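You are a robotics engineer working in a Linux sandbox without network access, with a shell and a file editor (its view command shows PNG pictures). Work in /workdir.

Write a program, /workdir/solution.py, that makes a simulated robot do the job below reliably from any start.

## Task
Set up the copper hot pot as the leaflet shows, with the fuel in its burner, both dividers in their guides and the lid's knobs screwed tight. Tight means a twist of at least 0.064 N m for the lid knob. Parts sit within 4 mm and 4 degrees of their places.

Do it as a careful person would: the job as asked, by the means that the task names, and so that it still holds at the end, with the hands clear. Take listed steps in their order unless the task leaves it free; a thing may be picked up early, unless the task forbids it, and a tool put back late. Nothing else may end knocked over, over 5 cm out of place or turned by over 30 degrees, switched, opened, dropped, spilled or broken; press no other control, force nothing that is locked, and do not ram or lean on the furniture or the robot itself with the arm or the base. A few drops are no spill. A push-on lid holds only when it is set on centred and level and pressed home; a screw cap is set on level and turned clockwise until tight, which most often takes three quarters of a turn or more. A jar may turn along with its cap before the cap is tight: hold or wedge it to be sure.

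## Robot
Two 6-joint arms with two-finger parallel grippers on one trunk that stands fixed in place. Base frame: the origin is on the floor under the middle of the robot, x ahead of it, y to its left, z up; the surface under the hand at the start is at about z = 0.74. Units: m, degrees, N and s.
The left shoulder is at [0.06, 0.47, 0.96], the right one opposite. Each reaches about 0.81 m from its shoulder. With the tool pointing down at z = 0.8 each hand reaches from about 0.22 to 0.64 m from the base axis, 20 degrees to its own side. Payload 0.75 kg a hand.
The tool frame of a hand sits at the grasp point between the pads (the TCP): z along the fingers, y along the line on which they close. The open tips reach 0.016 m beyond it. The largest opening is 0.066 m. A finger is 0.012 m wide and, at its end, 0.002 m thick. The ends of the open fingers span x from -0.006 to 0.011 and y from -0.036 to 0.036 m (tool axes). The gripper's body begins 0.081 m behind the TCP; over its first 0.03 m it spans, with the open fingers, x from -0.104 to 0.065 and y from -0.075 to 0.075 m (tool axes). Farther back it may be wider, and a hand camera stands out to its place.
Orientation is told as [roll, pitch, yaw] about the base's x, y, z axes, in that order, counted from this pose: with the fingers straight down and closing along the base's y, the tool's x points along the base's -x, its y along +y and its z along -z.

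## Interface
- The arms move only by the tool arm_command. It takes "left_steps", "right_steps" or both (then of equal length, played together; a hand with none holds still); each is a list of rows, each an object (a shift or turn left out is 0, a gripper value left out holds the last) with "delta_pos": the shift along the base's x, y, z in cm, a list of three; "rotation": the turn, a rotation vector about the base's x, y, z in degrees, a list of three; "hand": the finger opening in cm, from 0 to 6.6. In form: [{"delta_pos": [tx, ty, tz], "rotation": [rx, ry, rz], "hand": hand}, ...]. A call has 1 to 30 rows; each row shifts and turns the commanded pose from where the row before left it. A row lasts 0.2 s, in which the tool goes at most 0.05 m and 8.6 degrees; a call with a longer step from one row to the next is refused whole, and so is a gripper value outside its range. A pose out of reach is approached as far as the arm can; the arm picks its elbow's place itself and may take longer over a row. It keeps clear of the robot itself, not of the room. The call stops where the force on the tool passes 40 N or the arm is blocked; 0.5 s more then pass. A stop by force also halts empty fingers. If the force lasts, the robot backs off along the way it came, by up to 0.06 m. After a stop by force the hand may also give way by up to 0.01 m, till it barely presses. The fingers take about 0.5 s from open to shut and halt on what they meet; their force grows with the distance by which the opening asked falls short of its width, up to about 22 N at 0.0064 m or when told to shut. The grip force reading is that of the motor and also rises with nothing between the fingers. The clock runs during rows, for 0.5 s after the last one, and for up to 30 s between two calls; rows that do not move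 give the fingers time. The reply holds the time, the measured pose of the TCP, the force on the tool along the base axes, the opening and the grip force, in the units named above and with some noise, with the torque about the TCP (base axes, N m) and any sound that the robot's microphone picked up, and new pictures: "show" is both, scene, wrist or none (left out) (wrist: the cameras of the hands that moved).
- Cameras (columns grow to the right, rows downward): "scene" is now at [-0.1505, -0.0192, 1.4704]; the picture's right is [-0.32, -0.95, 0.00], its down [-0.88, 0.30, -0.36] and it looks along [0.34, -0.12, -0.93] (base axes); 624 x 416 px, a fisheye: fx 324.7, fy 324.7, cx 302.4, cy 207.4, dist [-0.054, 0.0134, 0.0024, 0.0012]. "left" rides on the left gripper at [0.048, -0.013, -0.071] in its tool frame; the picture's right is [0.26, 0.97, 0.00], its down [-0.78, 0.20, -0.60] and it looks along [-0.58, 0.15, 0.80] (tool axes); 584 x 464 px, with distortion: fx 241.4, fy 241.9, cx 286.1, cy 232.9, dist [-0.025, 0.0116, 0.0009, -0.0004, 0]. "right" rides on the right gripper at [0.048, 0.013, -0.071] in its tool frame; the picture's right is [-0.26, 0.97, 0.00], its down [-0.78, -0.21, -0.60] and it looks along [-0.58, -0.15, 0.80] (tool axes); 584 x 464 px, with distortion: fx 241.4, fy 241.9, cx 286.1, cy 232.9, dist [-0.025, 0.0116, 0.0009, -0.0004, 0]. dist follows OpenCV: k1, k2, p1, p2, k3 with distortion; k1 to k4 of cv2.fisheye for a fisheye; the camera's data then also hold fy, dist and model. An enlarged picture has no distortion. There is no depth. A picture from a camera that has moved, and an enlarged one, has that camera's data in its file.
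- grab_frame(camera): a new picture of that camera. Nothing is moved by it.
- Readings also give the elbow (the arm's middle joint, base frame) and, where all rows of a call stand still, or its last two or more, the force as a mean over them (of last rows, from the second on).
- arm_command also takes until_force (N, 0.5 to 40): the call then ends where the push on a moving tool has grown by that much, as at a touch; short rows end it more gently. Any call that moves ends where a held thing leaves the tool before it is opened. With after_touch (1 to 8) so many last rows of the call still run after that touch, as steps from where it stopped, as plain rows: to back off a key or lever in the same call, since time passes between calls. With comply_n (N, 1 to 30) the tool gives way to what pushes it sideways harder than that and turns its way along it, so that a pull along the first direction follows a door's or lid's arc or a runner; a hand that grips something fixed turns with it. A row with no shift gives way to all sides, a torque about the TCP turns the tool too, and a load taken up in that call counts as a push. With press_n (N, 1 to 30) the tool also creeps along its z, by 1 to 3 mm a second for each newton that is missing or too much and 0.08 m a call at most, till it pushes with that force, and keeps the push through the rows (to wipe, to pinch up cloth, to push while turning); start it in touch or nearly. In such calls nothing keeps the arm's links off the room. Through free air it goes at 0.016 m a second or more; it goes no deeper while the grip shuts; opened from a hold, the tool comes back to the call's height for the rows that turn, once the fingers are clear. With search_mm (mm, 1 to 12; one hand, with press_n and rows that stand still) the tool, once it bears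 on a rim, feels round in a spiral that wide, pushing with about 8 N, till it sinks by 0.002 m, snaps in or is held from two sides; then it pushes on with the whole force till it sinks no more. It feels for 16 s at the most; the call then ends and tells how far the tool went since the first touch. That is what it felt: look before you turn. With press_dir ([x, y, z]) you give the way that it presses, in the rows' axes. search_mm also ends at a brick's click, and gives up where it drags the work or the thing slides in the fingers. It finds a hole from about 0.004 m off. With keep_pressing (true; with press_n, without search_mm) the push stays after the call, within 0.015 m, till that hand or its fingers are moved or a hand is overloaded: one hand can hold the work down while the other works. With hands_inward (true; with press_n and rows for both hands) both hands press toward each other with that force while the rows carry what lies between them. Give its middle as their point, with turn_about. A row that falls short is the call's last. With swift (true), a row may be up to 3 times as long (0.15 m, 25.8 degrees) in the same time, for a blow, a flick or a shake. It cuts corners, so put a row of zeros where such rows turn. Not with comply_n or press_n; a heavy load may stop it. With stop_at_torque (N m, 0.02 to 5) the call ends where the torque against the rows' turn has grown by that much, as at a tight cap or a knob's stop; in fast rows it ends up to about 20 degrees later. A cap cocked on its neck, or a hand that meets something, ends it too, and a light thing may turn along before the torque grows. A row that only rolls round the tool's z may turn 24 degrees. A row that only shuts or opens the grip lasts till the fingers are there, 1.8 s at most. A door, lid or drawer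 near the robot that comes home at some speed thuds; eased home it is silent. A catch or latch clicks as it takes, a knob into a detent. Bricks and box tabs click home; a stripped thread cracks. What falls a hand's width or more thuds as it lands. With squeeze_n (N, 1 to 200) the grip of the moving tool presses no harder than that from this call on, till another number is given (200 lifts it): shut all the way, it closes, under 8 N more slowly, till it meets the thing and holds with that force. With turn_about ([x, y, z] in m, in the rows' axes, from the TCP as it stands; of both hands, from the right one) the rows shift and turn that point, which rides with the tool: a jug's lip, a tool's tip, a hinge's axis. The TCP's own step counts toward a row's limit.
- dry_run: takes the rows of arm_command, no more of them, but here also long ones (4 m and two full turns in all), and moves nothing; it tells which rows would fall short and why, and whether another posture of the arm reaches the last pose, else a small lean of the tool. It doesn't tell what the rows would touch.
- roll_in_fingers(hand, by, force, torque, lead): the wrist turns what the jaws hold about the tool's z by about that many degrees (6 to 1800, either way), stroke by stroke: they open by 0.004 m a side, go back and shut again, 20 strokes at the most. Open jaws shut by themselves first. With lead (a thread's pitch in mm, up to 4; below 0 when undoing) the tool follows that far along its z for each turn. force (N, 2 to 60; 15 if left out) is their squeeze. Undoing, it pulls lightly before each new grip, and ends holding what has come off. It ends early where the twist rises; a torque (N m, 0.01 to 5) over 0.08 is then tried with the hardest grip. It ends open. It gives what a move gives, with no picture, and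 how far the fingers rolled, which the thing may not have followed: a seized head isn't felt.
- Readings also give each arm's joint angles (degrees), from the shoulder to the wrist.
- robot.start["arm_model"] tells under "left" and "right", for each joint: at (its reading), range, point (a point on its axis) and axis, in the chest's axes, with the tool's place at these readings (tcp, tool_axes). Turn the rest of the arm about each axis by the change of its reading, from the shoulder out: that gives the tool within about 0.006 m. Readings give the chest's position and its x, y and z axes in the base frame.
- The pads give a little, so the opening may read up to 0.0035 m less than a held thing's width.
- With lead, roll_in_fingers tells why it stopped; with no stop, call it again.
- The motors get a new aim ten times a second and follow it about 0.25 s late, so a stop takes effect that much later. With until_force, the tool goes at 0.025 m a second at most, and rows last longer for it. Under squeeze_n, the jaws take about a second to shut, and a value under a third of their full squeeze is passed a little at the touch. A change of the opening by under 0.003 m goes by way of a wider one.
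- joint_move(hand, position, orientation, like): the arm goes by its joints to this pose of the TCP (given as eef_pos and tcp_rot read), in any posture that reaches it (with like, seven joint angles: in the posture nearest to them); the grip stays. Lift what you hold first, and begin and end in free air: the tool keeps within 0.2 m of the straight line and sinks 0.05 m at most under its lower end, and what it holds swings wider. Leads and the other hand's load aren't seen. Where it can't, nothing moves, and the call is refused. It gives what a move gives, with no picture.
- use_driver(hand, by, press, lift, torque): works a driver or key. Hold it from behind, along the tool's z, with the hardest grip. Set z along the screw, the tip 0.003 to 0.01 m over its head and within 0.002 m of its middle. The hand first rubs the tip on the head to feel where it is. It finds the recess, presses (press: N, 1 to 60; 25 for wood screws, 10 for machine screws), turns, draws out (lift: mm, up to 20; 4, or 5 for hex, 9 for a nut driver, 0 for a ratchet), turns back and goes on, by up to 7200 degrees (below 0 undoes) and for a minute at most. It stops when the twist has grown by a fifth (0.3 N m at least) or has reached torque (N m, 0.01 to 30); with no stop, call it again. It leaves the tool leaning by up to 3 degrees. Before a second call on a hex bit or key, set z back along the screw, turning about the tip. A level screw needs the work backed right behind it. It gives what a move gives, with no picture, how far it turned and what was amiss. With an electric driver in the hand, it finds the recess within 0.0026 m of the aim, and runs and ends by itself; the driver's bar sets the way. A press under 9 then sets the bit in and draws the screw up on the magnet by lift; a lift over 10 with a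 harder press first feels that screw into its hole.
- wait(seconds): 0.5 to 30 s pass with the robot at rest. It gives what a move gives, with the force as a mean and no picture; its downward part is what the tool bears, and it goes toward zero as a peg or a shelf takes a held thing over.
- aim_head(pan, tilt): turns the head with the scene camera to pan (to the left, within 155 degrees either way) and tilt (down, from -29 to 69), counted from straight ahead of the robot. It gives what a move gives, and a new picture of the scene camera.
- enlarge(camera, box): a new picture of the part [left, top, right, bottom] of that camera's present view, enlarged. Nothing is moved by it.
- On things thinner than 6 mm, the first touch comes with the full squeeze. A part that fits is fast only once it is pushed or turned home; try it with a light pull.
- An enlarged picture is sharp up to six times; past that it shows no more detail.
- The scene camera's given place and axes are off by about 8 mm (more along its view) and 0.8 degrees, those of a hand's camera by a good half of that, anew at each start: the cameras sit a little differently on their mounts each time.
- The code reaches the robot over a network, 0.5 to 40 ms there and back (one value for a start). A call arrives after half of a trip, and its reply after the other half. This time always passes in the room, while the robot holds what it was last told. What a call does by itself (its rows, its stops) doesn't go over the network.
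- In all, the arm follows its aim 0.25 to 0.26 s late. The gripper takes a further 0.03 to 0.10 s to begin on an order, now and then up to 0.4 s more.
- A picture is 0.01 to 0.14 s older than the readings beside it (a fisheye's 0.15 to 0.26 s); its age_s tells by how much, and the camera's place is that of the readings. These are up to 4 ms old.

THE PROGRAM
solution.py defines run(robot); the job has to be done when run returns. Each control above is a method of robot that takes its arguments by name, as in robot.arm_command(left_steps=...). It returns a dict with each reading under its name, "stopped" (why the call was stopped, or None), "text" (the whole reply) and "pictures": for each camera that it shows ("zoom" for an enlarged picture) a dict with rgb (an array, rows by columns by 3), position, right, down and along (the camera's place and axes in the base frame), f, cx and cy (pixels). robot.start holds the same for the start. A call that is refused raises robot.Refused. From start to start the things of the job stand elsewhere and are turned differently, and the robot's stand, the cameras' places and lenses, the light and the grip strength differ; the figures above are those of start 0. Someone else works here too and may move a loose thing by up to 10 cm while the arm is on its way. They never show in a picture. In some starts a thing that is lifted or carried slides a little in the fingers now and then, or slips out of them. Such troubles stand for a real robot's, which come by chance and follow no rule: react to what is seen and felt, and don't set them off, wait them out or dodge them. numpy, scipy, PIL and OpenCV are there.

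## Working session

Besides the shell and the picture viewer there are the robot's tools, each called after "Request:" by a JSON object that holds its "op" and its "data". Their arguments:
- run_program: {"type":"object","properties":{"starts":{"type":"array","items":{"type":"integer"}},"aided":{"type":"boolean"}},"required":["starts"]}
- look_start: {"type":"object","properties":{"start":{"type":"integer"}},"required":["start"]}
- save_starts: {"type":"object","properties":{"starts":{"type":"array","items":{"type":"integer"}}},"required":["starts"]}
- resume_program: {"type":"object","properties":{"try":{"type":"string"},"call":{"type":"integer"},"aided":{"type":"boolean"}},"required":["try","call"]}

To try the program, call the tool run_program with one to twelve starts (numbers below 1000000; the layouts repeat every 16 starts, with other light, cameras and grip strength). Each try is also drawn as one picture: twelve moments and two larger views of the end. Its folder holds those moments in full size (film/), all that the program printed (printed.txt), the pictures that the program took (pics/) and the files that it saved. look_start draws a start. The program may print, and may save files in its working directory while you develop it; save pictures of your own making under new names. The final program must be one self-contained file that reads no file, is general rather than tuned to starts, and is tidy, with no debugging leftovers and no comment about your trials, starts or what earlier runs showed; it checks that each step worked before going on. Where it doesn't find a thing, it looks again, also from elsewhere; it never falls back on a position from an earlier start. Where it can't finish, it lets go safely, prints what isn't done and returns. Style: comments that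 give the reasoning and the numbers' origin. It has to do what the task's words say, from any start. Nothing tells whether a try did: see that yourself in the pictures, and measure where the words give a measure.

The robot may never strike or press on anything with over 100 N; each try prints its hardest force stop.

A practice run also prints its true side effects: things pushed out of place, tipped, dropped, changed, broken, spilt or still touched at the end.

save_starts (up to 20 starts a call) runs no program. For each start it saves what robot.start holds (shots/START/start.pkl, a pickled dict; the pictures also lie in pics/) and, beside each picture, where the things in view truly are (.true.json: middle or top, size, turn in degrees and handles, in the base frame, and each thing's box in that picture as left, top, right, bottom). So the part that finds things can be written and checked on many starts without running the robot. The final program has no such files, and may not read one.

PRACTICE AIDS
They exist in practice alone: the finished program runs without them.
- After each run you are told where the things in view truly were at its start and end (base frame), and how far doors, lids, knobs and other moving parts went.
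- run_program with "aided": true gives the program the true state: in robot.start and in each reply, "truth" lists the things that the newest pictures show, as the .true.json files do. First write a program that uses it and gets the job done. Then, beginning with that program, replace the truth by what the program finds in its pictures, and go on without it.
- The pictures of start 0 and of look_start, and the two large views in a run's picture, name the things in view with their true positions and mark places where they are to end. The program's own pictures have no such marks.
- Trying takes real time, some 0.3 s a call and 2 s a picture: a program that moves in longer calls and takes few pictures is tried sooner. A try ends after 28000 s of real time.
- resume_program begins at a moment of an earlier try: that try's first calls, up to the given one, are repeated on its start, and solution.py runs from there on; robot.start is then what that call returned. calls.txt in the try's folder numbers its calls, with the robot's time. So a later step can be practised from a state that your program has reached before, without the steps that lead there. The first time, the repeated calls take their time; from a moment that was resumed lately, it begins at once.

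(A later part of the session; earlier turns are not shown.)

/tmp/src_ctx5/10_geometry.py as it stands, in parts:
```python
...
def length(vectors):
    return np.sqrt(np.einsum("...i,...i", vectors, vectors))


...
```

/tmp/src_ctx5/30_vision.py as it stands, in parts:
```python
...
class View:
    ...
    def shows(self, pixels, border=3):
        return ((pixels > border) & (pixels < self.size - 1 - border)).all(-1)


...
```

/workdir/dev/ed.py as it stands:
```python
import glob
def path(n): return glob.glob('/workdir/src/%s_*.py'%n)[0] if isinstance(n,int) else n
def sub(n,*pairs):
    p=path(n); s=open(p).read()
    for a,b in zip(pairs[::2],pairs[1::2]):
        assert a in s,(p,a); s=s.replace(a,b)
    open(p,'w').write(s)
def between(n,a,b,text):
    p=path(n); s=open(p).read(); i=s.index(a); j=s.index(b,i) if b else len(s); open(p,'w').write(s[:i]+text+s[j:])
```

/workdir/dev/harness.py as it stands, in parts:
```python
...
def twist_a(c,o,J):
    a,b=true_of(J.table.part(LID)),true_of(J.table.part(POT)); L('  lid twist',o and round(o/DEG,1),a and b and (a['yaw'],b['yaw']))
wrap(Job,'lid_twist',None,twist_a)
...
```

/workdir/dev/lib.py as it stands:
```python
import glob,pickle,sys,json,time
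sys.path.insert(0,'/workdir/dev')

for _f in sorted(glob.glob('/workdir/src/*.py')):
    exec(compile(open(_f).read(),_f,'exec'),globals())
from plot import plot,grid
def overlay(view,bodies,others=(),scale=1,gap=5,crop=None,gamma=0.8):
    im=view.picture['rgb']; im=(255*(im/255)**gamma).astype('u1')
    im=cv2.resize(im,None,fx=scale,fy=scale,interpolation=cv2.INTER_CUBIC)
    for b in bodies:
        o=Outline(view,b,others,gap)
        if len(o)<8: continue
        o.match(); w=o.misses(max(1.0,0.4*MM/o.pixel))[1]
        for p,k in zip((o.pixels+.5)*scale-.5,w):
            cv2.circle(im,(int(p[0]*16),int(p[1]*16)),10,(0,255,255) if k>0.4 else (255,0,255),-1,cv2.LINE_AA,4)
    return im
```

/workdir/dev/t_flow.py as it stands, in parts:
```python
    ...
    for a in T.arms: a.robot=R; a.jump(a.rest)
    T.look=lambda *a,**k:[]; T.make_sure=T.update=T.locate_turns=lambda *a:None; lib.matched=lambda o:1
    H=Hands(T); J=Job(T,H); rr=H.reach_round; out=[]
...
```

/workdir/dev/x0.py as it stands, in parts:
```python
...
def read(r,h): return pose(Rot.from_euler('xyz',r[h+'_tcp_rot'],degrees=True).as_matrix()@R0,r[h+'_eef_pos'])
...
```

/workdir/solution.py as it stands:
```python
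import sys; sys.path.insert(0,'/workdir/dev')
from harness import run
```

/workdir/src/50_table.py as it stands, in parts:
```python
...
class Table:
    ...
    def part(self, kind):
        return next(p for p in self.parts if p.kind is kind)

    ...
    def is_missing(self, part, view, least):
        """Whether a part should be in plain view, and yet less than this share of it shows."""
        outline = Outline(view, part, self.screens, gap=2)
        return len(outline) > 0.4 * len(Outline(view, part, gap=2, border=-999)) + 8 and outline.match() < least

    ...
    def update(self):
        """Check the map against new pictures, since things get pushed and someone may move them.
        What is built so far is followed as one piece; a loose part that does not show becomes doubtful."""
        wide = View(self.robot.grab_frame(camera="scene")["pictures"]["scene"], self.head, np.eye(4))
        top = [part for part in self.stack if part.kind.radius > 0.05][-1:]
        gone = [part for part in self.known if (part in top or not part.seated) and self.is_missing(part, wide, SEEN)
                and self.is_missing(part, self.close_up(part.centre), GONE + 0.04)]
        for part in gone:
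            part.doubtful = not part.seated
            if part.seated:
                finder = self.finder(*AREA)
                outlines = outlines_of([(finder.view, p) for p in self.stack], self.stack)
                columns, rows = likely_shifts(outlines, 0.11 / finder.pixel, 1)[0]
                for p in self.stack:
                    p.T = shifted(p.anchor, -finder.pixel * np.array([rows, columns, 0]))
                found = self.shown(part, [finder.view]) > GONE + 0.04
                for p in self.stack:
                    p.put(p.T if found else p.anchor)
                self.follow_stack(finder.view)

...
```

```bash
cd /workdir; python - <<'E'
import sys; sys.path.insert(0,'/workdir/dev')
from ed import *
sub(50,'''        gone = [part for part in self.known if (part in top or not part.seated) and self.is_missing(part, wide, SEEN)
                and self.is_missing''','''        gone = [part for part in self.known if (part in top or not part.seated)
                and self.is_missing(part, wide, SEEN - 0.06) and self.is_missing''')
sub('/workdir/dev/t_flow.py',"lib.matched=lambda o:1","lib.matched=lambda o:1; T.shown=lambda *a:1; T.sits_at=lambda p,s,v:length(p.at-s[:3,3])<.004")
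E
cd dev; (python t_flow.py 13 16 > /tmp/o1 2>&1 & python t_flow.py 0 2 150 > /tmp/o2 2>&1; wait); cat /tmp/o1 /tmp/o2; cd ..; cat solution.py
```

```text
13 [] 425 l:ring (l -60/5 84) l:base (l -80/25 69) l:base (l -60/5 69) r:cup (r 100/5 70) r:tablet (r 100/5 70) l:ring (l -80/5 70) l:stand (l -80/5 69) l:pot (l -80/25 69) l:divider (l -60/5 70) l:divider (l 0/5 70) r:lid (r 100/5 70) r:knob (r 100/5 70) l:knob (l -80/5 70) l:knob (l -80/25 70) r:knob (r 100/5 70) l:knob (l -80/5 70) l:knob (l -80/25 70) r:pipe (r 100/25 70) r:cap (r 100/25 30) 77s
14 [] 426 l:ring (l -60/5 70) l:base (l -80/5 69) l:base (l -80/5 69) r:cup (r 100/5 70) r:tablet (r 100/5 70) l:ring (l -80/5 70) l:stand (l -80/5 69) l:pot (l -80/25 69) l:divider (l -60/5 70) l:divider (l 0/5 70) r:lid (r 100/5 30) r:knob (r 100/5 70) l:knob (l -80/5 70) l:knob (l -40/25 70) l:knob (l -80/5 30) l:knob (l -80/5 70) l:knob (l -40/25 70) r:pipe (r 100/25 70) r:cap (r 100/5 30) 70s
15 [] 437 l:cup (l -60/5 70) l:pipe (l -60/5 70) l:base (l -80/5 69) l:base (l -80/5 69) l:cup (l -80/5 70) r:tablet (r 100/5 70) r:ring (r 100/5 70) l:stand (l -80/5 69) l:pot (l -80/25 69) l:divider (l -60/5 70) l:divider (l 0/5 70) r:lid (r 100/5 30) r:knob (r 100/5 70) l:knob (l -80/25 30) l:knob (l -80/25 70) r:knob (r 100/5 70) l:knob (l -80/5 70) l:knob (l -80/25 70) l:pipe (l -80/5 70) r:cap (r 100/25 70) 66s
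Trouble: the right arm was blocked.
0 [] 421 l:base (l -80/5 69) r:cup (r 100/5 70) r:tablet (r 100/5 70) r:ring (r 100/5 70) l:stand (l -80/5 69) l:pot (l -80/25 69) l:divider (l -60/5 70) l:divider (l 0/5 70) r:lid (r 100/25 70) r:knob (r 80/5 70) r:knob (r 80/25 30) l:knob (l -80/25 30) l:knob (l -80/25 70) r:knob (r 100/5 70) l:knob (l -80/5 70) l:knob (l -80/25 70) r:pipe (r 100/5 70) r:cap (r 100/25 70) 76s
Trouble: the right arm was blocked.
1 [] 426 l:cup (l -60/5 70) l:base (l -80/5 69) l:base (l -80/5 69) l:cup (l -80/5 70) r:tablet (r 100/5 70) r:ring (r 100/5 70) l:stand (l -80/5 69) l:pot (l -80/25 69) l:divider (l -60/5 70) l:divider (l -60/5 64) r:lid (r 80/25 30) r:lid (r 100/5 30) r:knob (r 100/5 70) l:knob (l -80/5 71) l:knob (l -40/25 70) r:knob (r 100/5 70) l:knob (l -80/5 70) l:knob (l -100/25 70) r:pipe (r 100/25 30) r:cap (r 100/5 30) 74s
import sys; sys.path.insert(0,'/workdir/dev')
from harness import run
```

Request:
{"op": "run_program", "data": {"starts": [45,46,47,48,49,50,51,52,53,54,55,59], "aided": true}}

```text
start 45: the program ran to its end; ended at 1427 s after 917 calls; force stops 0; side effects: none; picture: runs/026_start45/film.png
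truly, at the start (base frame, m): hot pot base middle [0.528, 0.037, 0.747], turned -97.0 degrees; burner cup middle [0.447, -0.148, 0.759], turned -124.0 degrees; fuel tablet middle [0.372, -0.269, 0.755], turned -89.0 degrees; flame ring middle [0.369, 0.06, 0.751], turned -135.0 degrees; pot stand middle [0.409, 0.433, 0.778], turned -53.0 degrees; copper pot middle [0.576, 0.329, 0.804], turned -97.0 degrees; broth divider middle [0.369, 0.273, 0.765], turned -97.0 degrees; broth divider middle [0.424, 0.266, 0.765], turned -97.0 degrees; copper lid middle [0.583, -0.322, 0.761], turned 50.0 degrees; chimney pipe middle [0.361, -0.144, 0.77], turned 108.0 degrees; chimney cap middle [0.398, -0.386, 0.759], turned -102.0 degrees; lid knob middle [0.599, -0.133, 0.758], turned 140.0 degrees; lid knob middle [0.432, -0.28, 0.758], turned 145.0 degrees; burner tray middle [0.495, -0.257, 0.746], turned -85.0 degrees; pot tray middle [0.505, 0.338, 0.748], turned -97.0 degrees
truly, at the end (base frame, m): hot pot base middle [0.371, 0.069, 0.747], turned -94.0 degrees; pot stand middle [0.372, 0.069, 0.779], turned 16.0 degrees; copper pot middle [0.372, 0.068, 0.864], turned -97.0 degrees; copper lid middle [0.372, 0.067, 0.873], turned 83.0 degrees; chimney pipe middle [0.373, 0.068, 0.937], turned 50.0 degrees; chimney cap middle [0.373, 0.068, 0.969], turned -141.0 degrees; lid knob middle [0.429, 0.06, 0.888], turned -63.0 degrees; lid knob middle [0.315, 0.074, 0.888], turned -131.0 degrees; pot tray middle [0.505, 0.338, 0.748], turned -97.0 degrees; burner tray middle [0.495, -0.257, 0.746], turned -85.0 degrees
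The hot pot is set up.
VERDICT ['burner cup unseen', 'fuel tablet unseen', 'flame ring unseen', 'divider unseen'] calls 916 real 2046 cpu 180 mem 310

start 46: the program ran to its end; ended at 1320 s after 849 calls; force stops 0; side effects: none; picture: runs/026_start46/film.png
truly, at the start (base frame, m): hot pot base middle [0.476, 0.085, 0.747], turned -90.0 degrees; burner cup middle [0.391, -0.085, 0.759], turned 129.0 degrees; fuel tablet middle [0.422, -0.212, 0.755], turned 117.0 degrees; flame ring middle [0.301, 0.087, 0.751], turned -42.0 degrees; pot stand middle [0.345, 0.406, 0.778], turned -88.0 degrees; copper pot middle [0.54, 0.411, 0.805], turned 172.0 degrees; broth divider middle [0.317, 0.259, 0.765], turned -88.0 degrees; broth divider middle [0.373, 0.262, 0.765], turned -88.0 degrees; copper lid middle [0.544, -0.245, 0.76], turned -90.0 degrees; chimney pipe middle [0.343, -0.226, 0.77], turned 169.0 degrees; chimney cap middle [0.424, -0.417, 0.754], turned 54.0 degrees; lid knob middle [0.423, -0.312, 0.758], turned 108.0 degrees; lid knob middle [0.611, 0.115, 0.753], turned 117.0 degrees; burner tray middle [0.476, -0.19, 0.746], turned -90.0 degrees; pot tray middle [0.442, 0.344, 0.748], turned -88.0 degrees
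truly, at the end (base frame, m): hot pot base middle [0.329, 0.065, 0.747], turned -88.0 degrees; pot stand middle [0.33, 0.064, 0.779], turned -127.0 degrees; copper pot middle [0.33, 0.063, 0.864], turned 78.0 degrees; copper lid middle [0.33, 0.062, 0.873], turned -103.0 degrees; chimney pipe middle [0.332, 0.064, 0.937], turned -100.0 degrees; chimney cap middle [0.332, 0.064, 0.969], turned -168.0 degrees; lid knob middle [0.386, 0.049, 0.888], turned 139.0 degrees; lid knob middle [0.275, 0.075, 0.888], turned 164.0 degrees; pot tray middle [0.442, 0.344, 0.748], turned -88.0 degrees; burner tray middle [0.476, -0.19, 0.746], turned -90.0 degrees
The hot pot is set up.
VERDICT ['burner cup unseen', 'fuel tablet unseen', 'flame ring unseen', 'divider unseen'] calls 848 real 1969 cpu 165 mem 273

start 47: the program ran to its end; ended at 1482 s after 944 calls; force stops 0; side effects: none; picture: runs/026_start47/film.png
truly, at the start (base frame, m): hot pot base middle [0.476, 0.096, 0.747], turned -94.0 degrees; burner cup middle [0.279, 0.148, 0.754], turned 105.0 degrees; fuel tablet middle [0.306, -0.156, 0.755], turned -90.0 degrees; flame ring middle [0.394, -0.085, 0.756], turned -90.0 degrees; pot stand middle [0.32, 0.451, 0.778], turned -92.0 degrees; copper pot middle [0.512, 0.436, 0.805], turned -3.0 degrees; broth divider middle [0.282, 0.307, 0.765], turned -92.0 degrees; broth divider middle [0.338, 0.305, 0.765], turned -92.0 degrees; copper lid middle [0.494, -0.245, 0.76], turned -90.0 degrees; chimney pipe middle [0.324, 0.053, 0.765], turned -134.0 degrees; chimney cap middle [0.426, -0.416, 0.754], turned -114.0 degrees; lid knob middle [0.329, -0.232, 0.758], turned 139.0 degrees; lid knob middle [0.371, -0.163, 0.758],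 turned 154.0 degrees; pot tray middle [0.413, 0.383, 0.748], turned -92.0 degrees; burner tray middle [0.426, -0.19, 0.746], turned -90.0 degrees; hot pot leaflet middle [0.712, 0.036, 0.873], turned -91.0 degrees
truly, at the end (base frame, m): hot pot base middle [0.328, 0.067, 0.747], turned -93.0 degrees; pot stand middle [0.328, 0.066, 0.779], turned -33.0 degrees; copper pot middle [0.327, 0.065, 0.864], turned -96.0 degrees; copper lid middle [0.327, 0.064, 0.873], turned -98.0 degrees; chimney pipe middle [0.327, 0.066, 0.937], turned 121.0 degrees; chimney cap middle [0.327, 0.066, 0.969], turned 20.0 degrees; lid knob middle [0.271, 0.072, 0.888], turned -170.0 degrees; lid knob middle [0.384, 0.056, 0.888], turned -82.0 degrees; pot tray middle [0.413, 0.383, 0.748], turned -92.0 degrees; burner tray middle [0.426, -0.19, 0.746], turned -90.0 degrees
The hot pot is set up.
VERDICT ['burner cup unseen', 'fuel tablet unseen', 'flame ring unseen', 'divider unseen'] calls 943 real 2058 cpu 173 mem 266

start 48: the program ran to its end; ended at 1281 s after 800 calls; force stops 0; side effects: none; picture: runs/026_start48/film.png
truly, at the start (base frame, m): hot pot base middle [0.374, 0.026, 0.747], turned -11.0 degrees; burner cup middle [0.306, -0.128, 0.759], turned -90.0 degrees; fuel tablet middle [0.292, -0.196, 0.755], turned -70.0 degrees; flame ring middle [0.378, -0.147, 0.756], turned -2.0 degrees; pot stand middle [0.316, 0.381, 0.778], turned -1.0 degrees; copper pot middle [0.493, 0.29, 0.804], turned -90.0 degrees; broth divider middle [0.292, 0.211, 0.765], turned -90.0 degrees; broth divider middle [0.348, 0.211, 0.765], turned -90.0 degrees; copper lid middle [0.494, -0.295, 0.76], turned -90.0 degrees; chimney pipe middle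 [0.316, -0.282, 0.77], turned -90.0 degrees; chimney cap middle [0.33, -0.477, 0.754], turned 174.0 degrees; lid knob middle [0.536, -0.008, 0.753], turned -102.0 degrees; lid knob middle [0.633, -0.305, 0.753], turned 144.0 degrees; burner tray middle [0.426, -0.24, 0.746], turned -90.0 degrees; pot tray middle [0.421, 0.291, 0.748], turned -90.0 degrees; hot pot leaflet middle [0.721, 0.031, 0.873], turned -94.0 degrees
truly, at the end (base frame, m): hot pot base middle [0.318, 0.049, 0.747], turned -11.0 degrees; pot stand middle [0.318, 0.049, 0.779], turned 74.0 degrees; copper pot middle [0.318, 0.048, 0.864], turned -107.0 degrees; copper lid middle [0.318, 0.047, 0.873], turned -106.0 degrees; chimney pipe middle [0.319, 0.048, 0.937], turned 14.0 degrees; chimney cap middle [0.319, 0.048, 0.969], turned 142.0 degrees; lid knob middle [0.263, 0.063, 0.888], turned 17.0 degrees; lid knob middle [0.373, 0.032, 0.888], turned -128.0 degrees; pot tray middle [0.421, 0.291, 0.748], turned -90.0 degrees; burner tray middle [0.426, -0.24, 0.746], turned -90.0 degrees
The hot pot is set up.
VERDICT ['burner cup unseen', 'fuel tablet unseen', 'flame ring unseen', 'divider unseen'] calls 799 real 1941 cpu 149 mem 266

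start 49: the program ran to its end; ended at 1452 s after 915 calls; force stops 0; side effects: none; picture: runs/026_start49/film.png
truly, at the start (base frame, m): hot pot base middle [0.484, 0.093, 0.747], turned 174.0 degrees; burner cup middle [0.301, 0.078, 0.754], turned 52.0 degrees; fuel tablet middle [0.375, -0.152, 0.755], turned -88.0 degrees; flame ring middle [0.417, -0.064, 0.756], turned 4.0 degrees; pot stand middle [0.367, 0.452, 0.778], turned -90.0 degrees; copper pot middle [0.534, 0.388, 0.804], turned -90.0 degrees; broth divider middle [0.335, 0.307, 0.765], turned -90.0 degrees; broth divider middle [0.391, 0.308, 0.765], turned -90.0 degrees; copper lid middle [0.537, -0.231, 0.76], turned -88.0 degrees; chimney pipe middle [0.359, -0.423, 0.765], turned 52.0 degrees; chimney cap middle [0.378, -0.225, 0.759], turned 180.0 degrees; lid knob middle [0.426, -0.145, 0.758], turned -171.0 degrees; lid knob middle [0.314, -0.148, 0.758], turned 33.0 degrees; burner tray middle [0.467, -0.178, 0.746], turned -88.0 degrees; pot tray middle [0.462, 0.388, 0.748], turned -90.0 degrees; hot pot leaflet middle [0.78, 0.091, 0.873], turned -96.0 degrees
truly, at the end (base frame, m): hot pot base middle [0.33, 0.072, 0.747], turned 178.0 degrees; pot stand middle [0.331, 0.071, 0.779], turned 111.0 degrees; copper pot middle [0.331, 0.071, 0.864], turned -99.0 degrees; copper lid middle [0.33, 0.069, 0.873], turned -100.0 degrees; chimney pipe middle [0.331, 0.071, 0.937], turned -156.0 degrees; chimney cap middle [0.331, 0.072, 0.969], turned -81.0 degrees; lid knob middle [0.386, 0.06, 0.888], turned -77.0 degrees; lid knob middle [0.274, 0.079, 0.888], turned 54.0 degrees; pot tray middle [0.462, 0.388, 0.748], turned -90.0 degrees; burner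 tray middle [0.467, -0.178, 0.746], turned -88.0 degrees
Trouble: the flame ring is not where it was.
The hot pot is set up.
VERDICT ['burner cup unseen', 'fuel tablet unseen', 'flame ring unseen', 'divider unseen'] calls 914 real 2076 cpu 170 mem 301

start 50: the program ran to its end; ended at 1246 s after 802 calls; force stops 0; side effects: none; picture: runs/026_start50/film.png
truly, at the start (base frame, m): hot pot base middle [0.426, 0.068, 0.747], turned -89.0 degrees; burner cup middle [0.556, 0.057, 0.754], turned -108.0 degrees; fuel tablet middle [0.372, -0.162, 0.755], turned 127.0 degrees; flame ring middle [0.438, -0.08, 0.756], turned -176.0 degrees; pot stand middle [0.313, 0.413, 0.778], turned -94.0 degrees; copper pot middle [0.478, 0.419, 0.804], turned -91.0 degrees; broth divider middle [0.27, 0.268, 0.765], turned -90.0 degrees; broth divider middle [0.326, 0.268, 0.765], turned -90.0 degrees; copper lid middle [0.494, -0.245, 0.76], turned -90.0 degrees; chimney pipe middle [0.471, -0.431, 0.765], turned -15.0 degrees; chimney cap middle [0.338, -0.249, 0.759], turned 47.0 degrees; lid knob middle [0.28, 0.151, 0.753], turned -33.0 degrees; lid knob middle [0.472, -0.359, 0.753], turned -52.0 degrees; burner tray middle [0.426, -0.19, 0.746], turned -90.0 degrees; pot tray middle [0.398, 0.348, 0.748], turned -90.0 degrees; hot pot leaflet middle [0.721, 0.139, 0.873], turned -88.0 degrees
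truly, at the end (base frame, m): hot pot base middle [0.328, 0.059, 0.747], turned -90.0 degrees; pot stand middle [0.33, 0.059, 0.779], turned -125.0 degrees; copper pot middle [0.329, 0.059, 0.864], turned -102.0 degrees; copper lid middle [0.329, 0.058, 0.873], turned 77.0 degrees; chimney pipe middle [0.33, 0.06, 0.937], turned -52.0 degrees; chimney cap middle [0.33, 0.061, 0.969], turned -12.0 degrees; lid knob middle [0.274, 0.071, 0.888], turned 15.0 degrees; lid knob middle [0.384, 0.045, 0.888], turned -52.0 degrees; pot tray middle [0.398, 0.348, 0.748], turned -90.0 degrees; burner tray middle [0.426, -0.19, 0.746], turned -90.0 degrees
The hot pot is set up.
VERDICT ['burner cup unseen', 'fuel tablet unseen', 'flame ring unseen', 'divider unseen'] calls 801 real 1847 cpu 150 mem 266

start 51: the program ran to its end; ended at 1307 s after 806 calls; force stops 0; side effects: none; picture: runs/026_start51/film.png
truly, at the start (base frame, m): hot pot base middle [0.344, 0.02, 0.747], turned 7.0 degrees; burner cup middle [0.292, -0.128, 0.759], turned 18.0 degrees; fuel tablet middle [0.303, -0.363, 0.755], turned -177.0 degrees; flame ring middle [0.544, -0.14, 0.756], turned -36.0 degrees; pot stand middle [0.311, 0.377, 0.778], turned 157.0 degrees; copper pot middle [0.479, 0.333, 0.804], turned -94.0 degrees; broth divider middle [0.274, 0.268, 0.765], turned -94.0 degrees; broth divider middle [0.33, 0.264, 0.765], turned -94.0 degrees; copper lid middle [0.494, -0.295, 0.76], turned -90.0 degrees; chimney pipe middle [0.488, 0.004, 0.765], turned -51.0 degrees; chimney cap middle [0.308, -0.455, 0.754], turned -63.0 degrees; lid knob middle [0.283, -0.199, 0.758], turned 73.0 degrees; lid knob middle [0.715, -0.229, 0.753], turned -36.0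 degrees; burner tray middle [0.426, -0.24, 0.746], turned -90.0 degrees; pot tray middle [0.407, 0.338, 0.748], turned -94.0 degrees
truly, at the end (base frame, m): hot pot base middle [0.323, 0.053, 0.747], turned 7.0 degrees; pot stand middle [0.324, 0.052, 0.779], turned -169.0 degrees; copper pot middle [0.325, 0.052, 0.864], turned -104.0 degrees; copper lid middle [0.324, 0.051, 0.873], turned -104.0 degrees; chimney pipe middle [0.325, 0.053, 0.937], turned -91.0 degrees; chimney cap middle [0.325, 0.053, 0.969], turned -135.0 degrees; lid knob middle [0.38, 0.038, 0.888], turned 104.0 degrees; lid knob middle [0.269, 0.065, 0.888], turned 39.0 degrees; pot tray middle [0.407, 0.338, 0.748], turned -94.0 degrees; burner tray middle [0.426, -0.24, 0.746], turned -90.0 degrees
Trouble: the right arm was stopped in row 8 (right hand): the held thing left the tool; the commanded pose is now the measured one.
The hot pot is set up.
VERDICT ['burner cup unseen', 'fuel tablet unseen', 'flame ring unseen', 'divider unseen'] calls 805 real 2031 cpu 166 mem 325

start 52: the program ran to its end; ended at 1918 s after 1382 calls; force stops 0; side effects: none; picture: runs/026_start52/film.png
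truly, at the start (base frame, m): hot pot base middle [0.461, 0.069, 0.747], turned -89.0 degrees; burner cup middle [0.312, 0.013, 0.754], turned 21.0 degrees; fuel tablet middle [0.344, 0.122, 0.75], turned -180.0 degrees; flame ring middle [0.444, -0.085, 0.756], turned -90.0 degrees; pot stand middle [0.381, 0.425, 0.778], turned -90.0 degrees; copper pot middle [0.548, 0.36, 0.804], turned -90.0 degrees; broth divider middle [0.348, 0.28, 0.765], turned -90.0 degrees; broth divider middle [0.404, 0.28, 0.765], turned -90.0 degrees; copper lid middle [0.544, -0.245, 0.76], turned -90.0 degrees; chimney pipe middle [0.366, -0.232, 0.77], turned -90.0 degrees; chimney cap middle [0.562, -0.4, 0.754], turned 63.0 degrees; lid knob middle [0.481, -0.427, 0.753], turned 55.0 degrees; lid knob middle [0.582, 0.04, 0.753], turned -49.0 degrees; pot tray middle [0.476, 0.36, 0.748], turned -90.0 degrees; burner tray middle [0.476, -0.19, 0.746], turned -90.0 degrees; hot pot leaflet middle [0.772, 0.085, 0.873], turned -94.0 degrees
truly, at the end (base frame, m): hot pot base middle [0.346, 0.074, 0.747], turned -88.0 degrees; flame ring middle [0.347, 0.075, 0.778], turned -99.0 degrees; pot stand middle [0.347, 0.074, 0.779], turned -135.0 degrees; copper pot middle [0.346, 0.074, 0.864], turned -98.0 degrees; copper lid middle [0.345, 0.075, 0.873], turned 89.0 degrees; chimney pipe middle [0.366, -0.232, 0.77], turned -90.0 degrees; chimney cap middle [0.562, -0.4, 0.754], turned 63.0 degrees; lid knob middle [0.481, -0.427, 0.753], turned 55.0 degrees; lid knob middle [0.455, 0.239, 0.758], turned -177.0 degrees; pot tray middle [0.476, 0.36, 0.748], turned -90.0 degrees; burner tray middle [0.476, -0.19, 0.746], turned -90.0 degrees
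Trouble: the lid knob does not go in.
Trouble: the lid knob does not go in.
Trouble: the lid knob is not where it was.
Trouble: the lid knob does not go in.
Trouble: the lid knob does not go in.
Trouble: the lid knob does not go in.
Trouble: the lid knob does not go in.
Trouble: the lid knob does not go in.
Trouble: the lid knob does not go in.
Not done: lid knob, lid knob, chimney pipe, chimney cap
VERDICT ['burner cup unseen', 'fuel tablet unseen', 'flame ring unseen', 'divider unseen', 'lid 1.7mm tilt0 yaw7', 'lid knob 517.4mm tilt0 yaw0', 'lid knob 198.7mm tilt0 yaw0', 'chimney pipe 310.2mm tilt0 yaw0', 'chimney cap 260.9mm tilt0 yaw0'] calls 1381 real 2567 cpu 297 mem 301

start 53: the program ran to its end; ended at 1343 s after 821 calls; force stops 0; side effects: none; picture: runs/026_start53/film.png
truly, at the start (base frame, m): hot pot base middle [0.48, 0.106, 0.747], turned -77.0 degrees; burner cup middle [0.318, 0.044, 0.754], turned -22.0 degrees; fuel tablet middle [0.526, -0.1, 0.755], turned 140.0 degrees; flame ring middle [0.386, -0.089, 0.756], turned 88.0 degrees; pot stand middle [0.353, 0.488, 0.778], turned 136.0 degrees; copper pot middle [0.527, 0.391, 0.804], turned -94.0 degrees; broth divider middle [0.321, 0.327, 0.765], turned -94.0 degrees; broth divider middle [0.377, 0.322, 0.765], turned -94.0 degrees; copper lid middle [0.544, -0.245, 0.76], turned -90.0 degrees; chimney pipe middle [0.366, -0.232, 0.77], turned -90.0 degrees; chimney cap middle [0.425, -0.426, 0.754], turned -57.0 degrees; lid knob middle [0.588, -0.133, 0.758], turned -163.0 degrees; lid knob middle [0.431, -0.201, 0.758], turned -63.0 degrees; burner tray middle [0.476, -0.19, 0.746], turned -90.0 degrees; pot tray middle [0.455, 0.397, 0.748], turned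 -94.0 degrees
truly, at the end (base frame, m): hot pot base middle [0.332, 0.06, 0.747], turned -79.0 degrees; pot stand middle [0.332, 0.059, 0.779], turned -21.0 degrees; copper pot middle [0.332, 0.058, 0.864], turned -101.0 degrees; copper lid middle [0.333, 0.058, 0.873], turned -101.0 degrees; chimney pipe middle [0.333, 0.059, 0.937], turned -129.0 degrees; chimney cap middle [0.333, 0.06, 0.969], turned -88.0 degrees; lid knob middle [0.389, 0.047, 0.888], turned -26.0 degrees; lid knob middle [0.277, 0.069, 0.888], turned 61.0 degrees; pot tray middle [0.455, 0.397, 0.748], turned -94.0 degrees; burner tray middle [0.476, -0.19, 0.746], turned -90.0 degrees
Trouble: the right arm was stopped in row 7 (right hand): the held thing left the tool; the commanded pose is now the measured one.
The hot pot is set up.
VERDICT ['burner cup unseen', 'fuel tablet unseen', 'flame ring unseen', 'divider unseen'] calls 820 real 1980 cpu 165 mem 301

start 54: the program ran to its end; ended at 1406 s after 864 calls; force stops 0; side effects: none; picture: runs/026_start54/film.png
truly, at the start (base frame, m): hot pot base middle [0.574, 0.01, 0.747], turned 179.0 degrees; burner cup middle [0.657, -0.145, 0.759], turned -94.0 degrees; fuel tablet middle [0.41, -0.497, 0.75], turned -27.0 degrees; flame ring middle [0.518, -0.163, 0.756], turned -10.0 degrees; pot stand middle [0.394, 0.351, 0.778], turned -81.0 degrees; copper pot middle [0.584, 0.388, 0.805], turned -67.0 degrees; broth divider middle [0.384, 0.203, 0.765], turned -81.0 degrees; broth divider middle [0.44, 0.211, 0.765], turned -81.0 degrees; copper lid middle [0.594, -0.295, 0.76], turned -90.0 degrees; chimney pipe middle [0.43, 0.037, 0.765], turned -38.0 degrees; chimney cap middle [0.395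, -0.157, 0.759], turned -163.0 degrees; lid knob middle [0.581, -0.135, 0.758], turned -90.0 degrees; lid knob middle [0.395, -0.335, 0.758], turned 82.0 degrees; burner tray middle [0.526, -0.24, 0.746], turned -90.0 degrees; pot tray middle [0.498, 0.302, 0.748], turned -81.0 degrees
truly, at the end (base frame, m): hot pot base middle [0.363, 0.04, 0.747], turned -179.0 degrees; pot stand middle [0.363, 0.04, 0.779], turned 131.0 degrees; copper pot middle [0.364, 0.038, 0.864], turned -104.0 degrees; copper lid middle [0.363, 0.038, 0.873], turned 75.0 degrees; chimney pipe middle [0.364, 0.04, 0.937], turned -45.0 degrees; chimney cap middle [0.364, 0.04, 0.969], turned 154.0 degrees; lid knob middle [0.308, 0.052, 0.888], turned 47.0 degrees; lid knob middle [0.418, 0.023, 0.888], turned -113.0 degrees; pot tray middle [0.498, 0.302, 0.748], turned -81.0 degrees; burner tray middle [0.526, -0.24, 0.746], turned -90.0 degrees
The hot pot is set up.
VERDICT ['burner cup unseen', 'fuel tablet unseen', 'flame ring unseen', 'divider unseen'] calls 863 real 2091 cpu 171 mem 325

start 55: the program ran to its end; ended at 1475 s after 951 calls; force stops 0; side effects: none; picture: runs/026_start55/film.png
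truly, at the start (base frame, m): hot pot base middle [0.52, 0.091, 0.747], turned -73.0 degrees; burner cup middle [0.342, -0.063, 0.759], turned -27.0 degrees; fuel tablet middle [0.329, -0.187, 0.755], turned 27.0 degrees; flame ring middle [0.431, -0.083, 0.756], turned -90.0 degrees; pot stand middle [0.373, 0.431, 0.778], turned -90.0 degrees; copper pot middle [0.54, 0.368, 0.804], turned -90.0 degrees; broth divider middle [0.341, 0.286, 0.765], turned -90.0 degrees; broth divider middle [0.397, 0.286, 0.765], turned -90.0 degrees; copper lid middle [0.532, -0.242, 0.76], turned -90.0 degrees; chimney pipe middle [0.316, 0.036, 0.765], turned -113.0 degrees; chimney cap middle [0.405, -0.242, 0.759], turned 74.0 degrees; lid knob middle [0.526, -0.115, 0.758], turned 11.0 degrees; lid knob middle [0.613, -0.112, 0.758], turned -176.0 degrees; pot tray middle [0.468, 0.367, 0.748], turned -90.0 degrees; burner tray middle [0.464, -0.187, 0.746], turned -90.0 degrees
truly, at the end (base frame, m): hot pot base middle [0.33, 0.062, 0.747], turned -69.0 degrees; pot stand middle [0.33, 0.061, 0.779], turned -29.0 degrees; copper pot middle [0.332, 0.061, 0.864], turned -102.0 degrees; copper lid middle [0.332, 0.06, 0.873], turned -105.0 degrees; chimney pipe middle [0.333, 0.061, 0.937], turned 163.0 degrees; chimney cap middle [0.333, 0.062, 0.969], turned 29.0 degrees; lid knob middle [0.387, 0.046, 0.888], turned 163.0 degrees; lid knob middle [0.276, 0.074, 0.888], turned -70.0 degrees; pot tray middle [0.468, 0.367, 0.748], turned -90.0 degrees; burner tray middle [0.464, -0.187, 0.746], turned -90.0 degrees
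Trouble: the right arm was stopped in row 10 (right hand): the held thing left the tool; the commanded pose is now the measured one.
Trouble: the left arm was stopped in row 8 (left hand): the held thing left the tool; the commanded pose is now the measured one.
The hot pot is set up.
VERDICT ['burner cup unseen', 'fuel tablet unseen', 'flame ring unseen', 'divider unseen', 'lid 1.4mm tilt0 yaw3'] calls 950 real 2204 cpu 189 mem 320

start 59: the program ran to its end; ended at 1507 s after 1013 calls; force stops 0; side effects: none; picture: runs/026_start59/film.png
truly, at the start (base frame, m): hot pot base middle [0.537, 0.146, 0.747], turned 88.0 degrees; burner cup middle [0.4, 0.198, 0.754], turned -147.0 degrees; fuel tablet middle [0.335, 0.105, 0.75], turned 77.0 degrees; flame ring middle [0.498, -0.048, 0.756], turned 103.0 degrees; pot stand middle [0.421, 0.492, 0.778], turned -92.0 degrees; copper pot middle [0.586, 0.521, 0.805], turned 84.0 degrees; broth divider middle [0.383, 0.348, 0.765], turned -92.0 degrees; broth divider middle [0.439, 0.346, 0.765], turned -92.0 degrees; copper lid middle [0.576, -0.192, 0.76], turned -90.0 degrees; chimney pipe middle [0.4, -0.358, 0.765], turned -171.0 degrees; chimney cap middle [0.624, -0.029, 0.759], turned -39.0 degrees; lid knob middle [0.393, -0.077, 0.758], turned 152.0 degrees; lid knob middle [0.373, -0.017, 0.758], turned -34.0 degrees; pot tray middle [0.514, 0.424, 0.748], turned -92.0 degrees; burner tray middle [0.509, -0.137, 0.746], turned -90.0 degrees
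truly, at the end (base frame, m): hot pot base middle [0.367, 0.108, 0.747], turned 92.0 degrees; pot stand middle [0.368, 0.107, 0.779], turned 108.0 degrees; copper pot middle [0.369, 0.107, 0.864], turned 83.0 degrees; copper lid middle [0.369, 0.106, 0.873], turned -99.0 degrees; chimney pipe middle [0.369, 0.108, 0.937], turned -29.0 degrees; chimney cap middle [0.37, 0.108, 0.969], turned -13.0 degrees; lid knob middle [0.425, 0.097, 0.888], turned -161.0 degrees; lid knob middle [0.312, 0.115, 0.888], turned -133.0 degrees; pot tray middle [0.514, 0.424, 0.748], turned -92.0 degrees
Trouble: the fingers do not get round the lid knob.
The hot pot is set up.
VERDICT ['burner cup unseen', 'fuel tablet unseen', 'flame ring unseen', 'divider unseen'] calls 1012 real 2159 cpu 185 mem 271
```

```bash
cd /workdir; cat > build.py <<'E'
import glob
open('/workdir/solution.py','w').write(''.join(open(f).read() for f in sorted(glob.glob('/workdir/src/*.py'))))
E
cat > src/00_head.py <<'E'
"""Sets up the copper hot pot as its leaflet shows.

The head's camera makes a map of the table by fitting the parts' outlines to its pictures. The arms
are soft and their readings are off by millimetres and degrees, so before each grasp and each
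insertion the hand's camera measures where the hand and its load truly are on that map. The base is
pulled to where both arms reach, and the parts go on it in the leaflet's order. Each is looked at once
it has been let go; whatever has slipped, fallen or been moved is searched for and taken up again.
"""
E
cp -r src /tmp/src_run026
grep -n "lid" runs/026_start52/log.txt | head -24 | cut -d: -f2- | cut -c1-175; for s in 51 53 55; do echo == $s; grep -B2 -A14 "TROUBLE" runs/026_start$s/log.txt | grep -v "look\|settle\|TROUBLE\|grip" | cut -c1-140; done; grep -h "twist\|push" runs/026_start*/log.txt | cut -d' ' -f2- | tr -d '\n' | sed 's/  lid twist/;/g'
```

```text
426 STEP lid t=678 real=1148 cpu=114
426   take right lid [534.8 -256.1 745.2] 105/-20
429    look hand[-0.5 -0.5 0.3] 0.3d | lid m0.83 d[0.2 0.7 -0.1]
431    look hand[-0.2 -0.2 0.1] 0.2d | lid m0.85 d[-0.2 -0.2 -0.0]
434    look hand[-0.2 0.1 -0.0] 0.2d | lid m0.79 d[0.0 -0.1 -0.0]
437    look hand[-0.1 0.0 0.0] 0.1d | lid m0.79 tilt0.6 dh[-0.1 0.1 -0.1] 0.1d
437   lower lid on pot 6 [342.2 63.9 856.9]
441    look hand[0.6 -0.6 -0.7] 0.2d | pot m0.73/0.75 d[-0.0 0.4 -0.2] | lid m0.81/0.78 tilt0.5 dh[-0.3 -0.0 0.6] 2.7d rel[0.6 -1.8 77.1] err[0.6 0.2 -0.9] tt0
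444    look hand[-0.1 0.3 0.0] 0.1d | pot m0.73/0.76 d[-0.1 0.0 0.2] | lid m0.79/0.77 tilt0.2 dh[0.0 0.0 -0.0] 0.2d rel[-0.6 0.4 54.0] err[0.4 0.4 -1.0] tt0
447    look hand[-0.2 -0.1 0.5] 0.1d | pot m0.88/0.77 d[0.1 0.1 0.3] | lid m0.76/0.77 tilt0.1 dh[0.0 -0.0 0.0] 0.1d rel[-0.4 0.2 44.7] err[-0.4 0.2 -1.3] tt0
450    look hand[-0.4 0.5 1.4] 0.2d | pot m0.38/0.72 d[0.1 -0.2 -1.0] | lid m0.82/0.78 tilt0.2 dh[-0.0 0.0 -0.0] 0.1d rel[-0.2 0.0 21.4] err[-1.2 0.0 0.4] tt0
454    look hand[-0.4 -0.1 0.5] 0.2d | pot m0.26/0.71 d[-0.3 -0.1 0.7] | lid m0.82/0.82 tilt0.1 dh[-0.2 0.0 -0.7] 0.8d rel[0.5 0.3 9.1] err[-0.5 0.3 0.1] tt0
460    look hand[0.4 -0.2 -0.7] 0.2d | lid m0.70/0.86 d[0.7 0.4 0.7] | lid m0.70/0.86 tilt0.1
460   check lid at[343.5 64.9 857.1] tilt0.0 lost=0 seated=1 rel[0.6 -1.1 0.0] ([0.349, 0.074, 0.873], 0)
477   lower knob on lid 0 [297.0 32.5 873.1]
481    look hand[0.9 0.1 -0.6] 0.3d | lid m0.79/0.84 d[-0.5 -0.3 0.2] | knob m0.60/0.00 tilt1.4 dh[-0.3 -0.1 1.3] 0.8d rel[-44.6 -34.5 55.6] err[1.4 0.5 -1.4] tt0
484    look hand[-0.8 0.2 0.3] 0.2d | lid m0.77/0.00 d[-0.1 0.4 0.1] | knob m0.61/0.00 tilt0.8 dh[0.1 0.1 0.1] 0.5d rel[-47.0 -34.1 20.3] err[1.0 -0.1 -1.7] tt1
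488    look hand[0.1 0.3 -0.1] 0.1d | lid m0.75/0.00 d[0.2 0.1 -0.0] | knob m0.49/0.00 tilt1.3 dh[0.5 0.0 -0.4] 1.5d rel[-45.9 -34.8 13.1] err[1.1 0.2 -0.9] tt0
507   lower knob on lid 11 [399.0 54.9 873.4]
510    look hand[1.4 -0.1 -0.3] 0.3d | lid m0.80/0.87 d[0.2 0.6 0.3] | knob m0.56/0.58 tilt0.6 dh[0.3 -0.0 -0.3] 0.1d rel[55.8 -11.9 63.7] err[-0.2 -0.9 -0.3] tt1
513    look hand[-0.4 -0.0 0.2] 0.2d | lid m0.86/0.88 d[-0.2 -0.1 0.1] | knob m0.51/0.57 tilt0.5 dh[0.1 0.0 0.0] 0.5d rel[56.2 -9.4 28.3] err[0.2 -0.4 -0.7] tt0
518    look hand[-0.2 -0.2 0.1] 0.1d | lid m0.86/0.87 d[0.0 0.0 -0.0] | knob m0.55/0.56 tilt0.2 dh[-0.0 0.0 -0.1] 0.3d rel[55.7 -10.4 29.4] err[-0.3 -0.4 -0.6] tt0
521    look hand[0.2 -0.1 0.5] 0.2d | lid m0.87/0.87 d[-1.3 0.6 0.2] | knob m0.52/0.42 tilt12.8 dh[4.5 0.2 -2.9] 13.6d rel[56.7 -10.3 24.3] err[-0.3 -0.3 -0.7] tt13
524    look hand[0.2 -0.1 -0.4] 0.1d | lid m0.73/0.84 d[0.3 0.1 -0.2] | knob m0.48/0.57 tilt0.5 dh[0.1 0.0 0.1] 0.4d rel[58.1 -10.2 29.1] err[0.1 -0.2 0.1] tt1
== 51
321    !! [] stopped in row 8 (right hand): the held thing left the tool; the commanded pose is now the measured one
322 RECOVER
329 SEARCH lid [487.9 -302.2 767.0]
339   whereabouts 14 [('[486.8 -302.7 745.1]', 0)] 2s
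342   check lid at[486.6 -302.6 745.0] tilt0.0 lost=0 seated=0 rel[-297.7 -246.0 -112.1] ([0.494, -0.295, 0.76], 0)
343 STEP lid t=551 real=1065 cpu=101
343   take right lid [486.6 -302.6 745.0] -45/-10
352   lower lid on pot 6 [318.8 45.2 857.1]
== 53
735   lower pipe on pot 12 [335.0 57.9 911.5]
736    !! [] stopped in row 7 (right hand): the held thing left the tool; the commanded pose is now the measured one
737 RECOVER
744 SEARCH pipe [377.3 -197.2 762.2]
754   whereabouts 14 [('[367.9 -234.2 743.0]', 0)] 2s
757   check pipe at[367.1 -234.1 745.0] tilt0.0 lost=0 seated=0 rel[-279.6 -90.2 -166.5] ([0.364, -0.234, 0.77], 0)
758 STEP pipe t=1235 real=1875 cpu=151
758   take right pipe [367.1 -234.1 745.0] 106/20
== 55
129   lower cup on base 8 [336.9 64.9 746.0]
130    !! [] stopped in row 10 (right hand): the held thing left the tool; the commanded pose is now the measured one
131 RECOVER
138   update 2 doubtful: []
139 SEARCH cup [348.4 -9.7 768.2]
149   whereabouts 14 [('[352.0 -41.0 746.5]', 14)] 0s
152   check cup at[349.0 -40.3 751.5] tilt14.9 lost=0 seated=0 rel[-105.4 8.3 5.3] ([0.34, -0.047, 0.765], 15)
153 STEP cup t=260 real=622 cpu=65
153   take right cup [349.0 -40.3 751.5] -15/6
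--
861    !! [] stopped in row 8 (left hand): the held thing left the tool; the commanded pose is now the measured one
862 RECOVER
869 SEARCH pipe [470.9 270.8 765.1]
879   whereabouts 14 [('[472.3 267.0 743.9]', 0)] 0s
882   check pipe at[472.1 267.1 745.0] tilt0.0 lost=0 seated=0 rel[227.3 -87.3 -163.0] ([0.466, 0.262, 0.77], 0)
883 STEP pipe t=1366 real=2100 cpu=177
883   take left pipe [472.1 267.1 745.0] 23/0
; -2.4 (81.0, -96.0); -6.6 (76.0, -97.0)  push knob 6.6; -0.0 (83.0, -97.0); -1.9 (-105.0, 77.0); -4.2 (-107.0, 78.0)  push knob 4.2; -0.4 (-103.0, 78.0); -1.8 (-102.0, -101.0); -11.3 (-110.0, -98.0)  push knob 11.3; -1.7 (-98.0, -96.0)  push knob 1.7; -1.5 (-98.0, -96.0); -3.8 (-109.0, -105.0); -8.8 (-116.0, -108.0)  push knob 8.8; 0.7 (-106.0, -107.0); -4.3 (-104.0, -99.0); -6.9 (-108.0, -101.0)  push knob 6.9; -3.4 (-103.0, -99.0)  push knob 3.4; -0.8 (-100.0, -99.0); -3.0 (74.0, -102.0); -6.8 (70.0, -102.0)  push knob 6.8; -0.8 (77.0, -102.0); -2.6 (-106.0, -104.0); -4.9 (-108.0, -104.0)  push knob 4.9; -0.2 (-104.0, -104.0); -3.3 (-106.0, -102.0); -8.0 (-110.0, -101.0)  push knob 8.0; 0.7 (-101.0, -101.0); -3.2 (76.0, -101.0); -6.1 (70.0, -104.0)  push knob 6.1; -1.2 (75.0, -104.0); -3.9 (-107.0, -102.0); -6.7 (-110.0, -102.0)  push knob 6.7; -1.4 (-105.0, -102.0); -2.8 (-101.0, 83.0); -6.0 (-104.0, 83.0)  push knob 6.0; -0.6 (-99.0, 83.0)
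```

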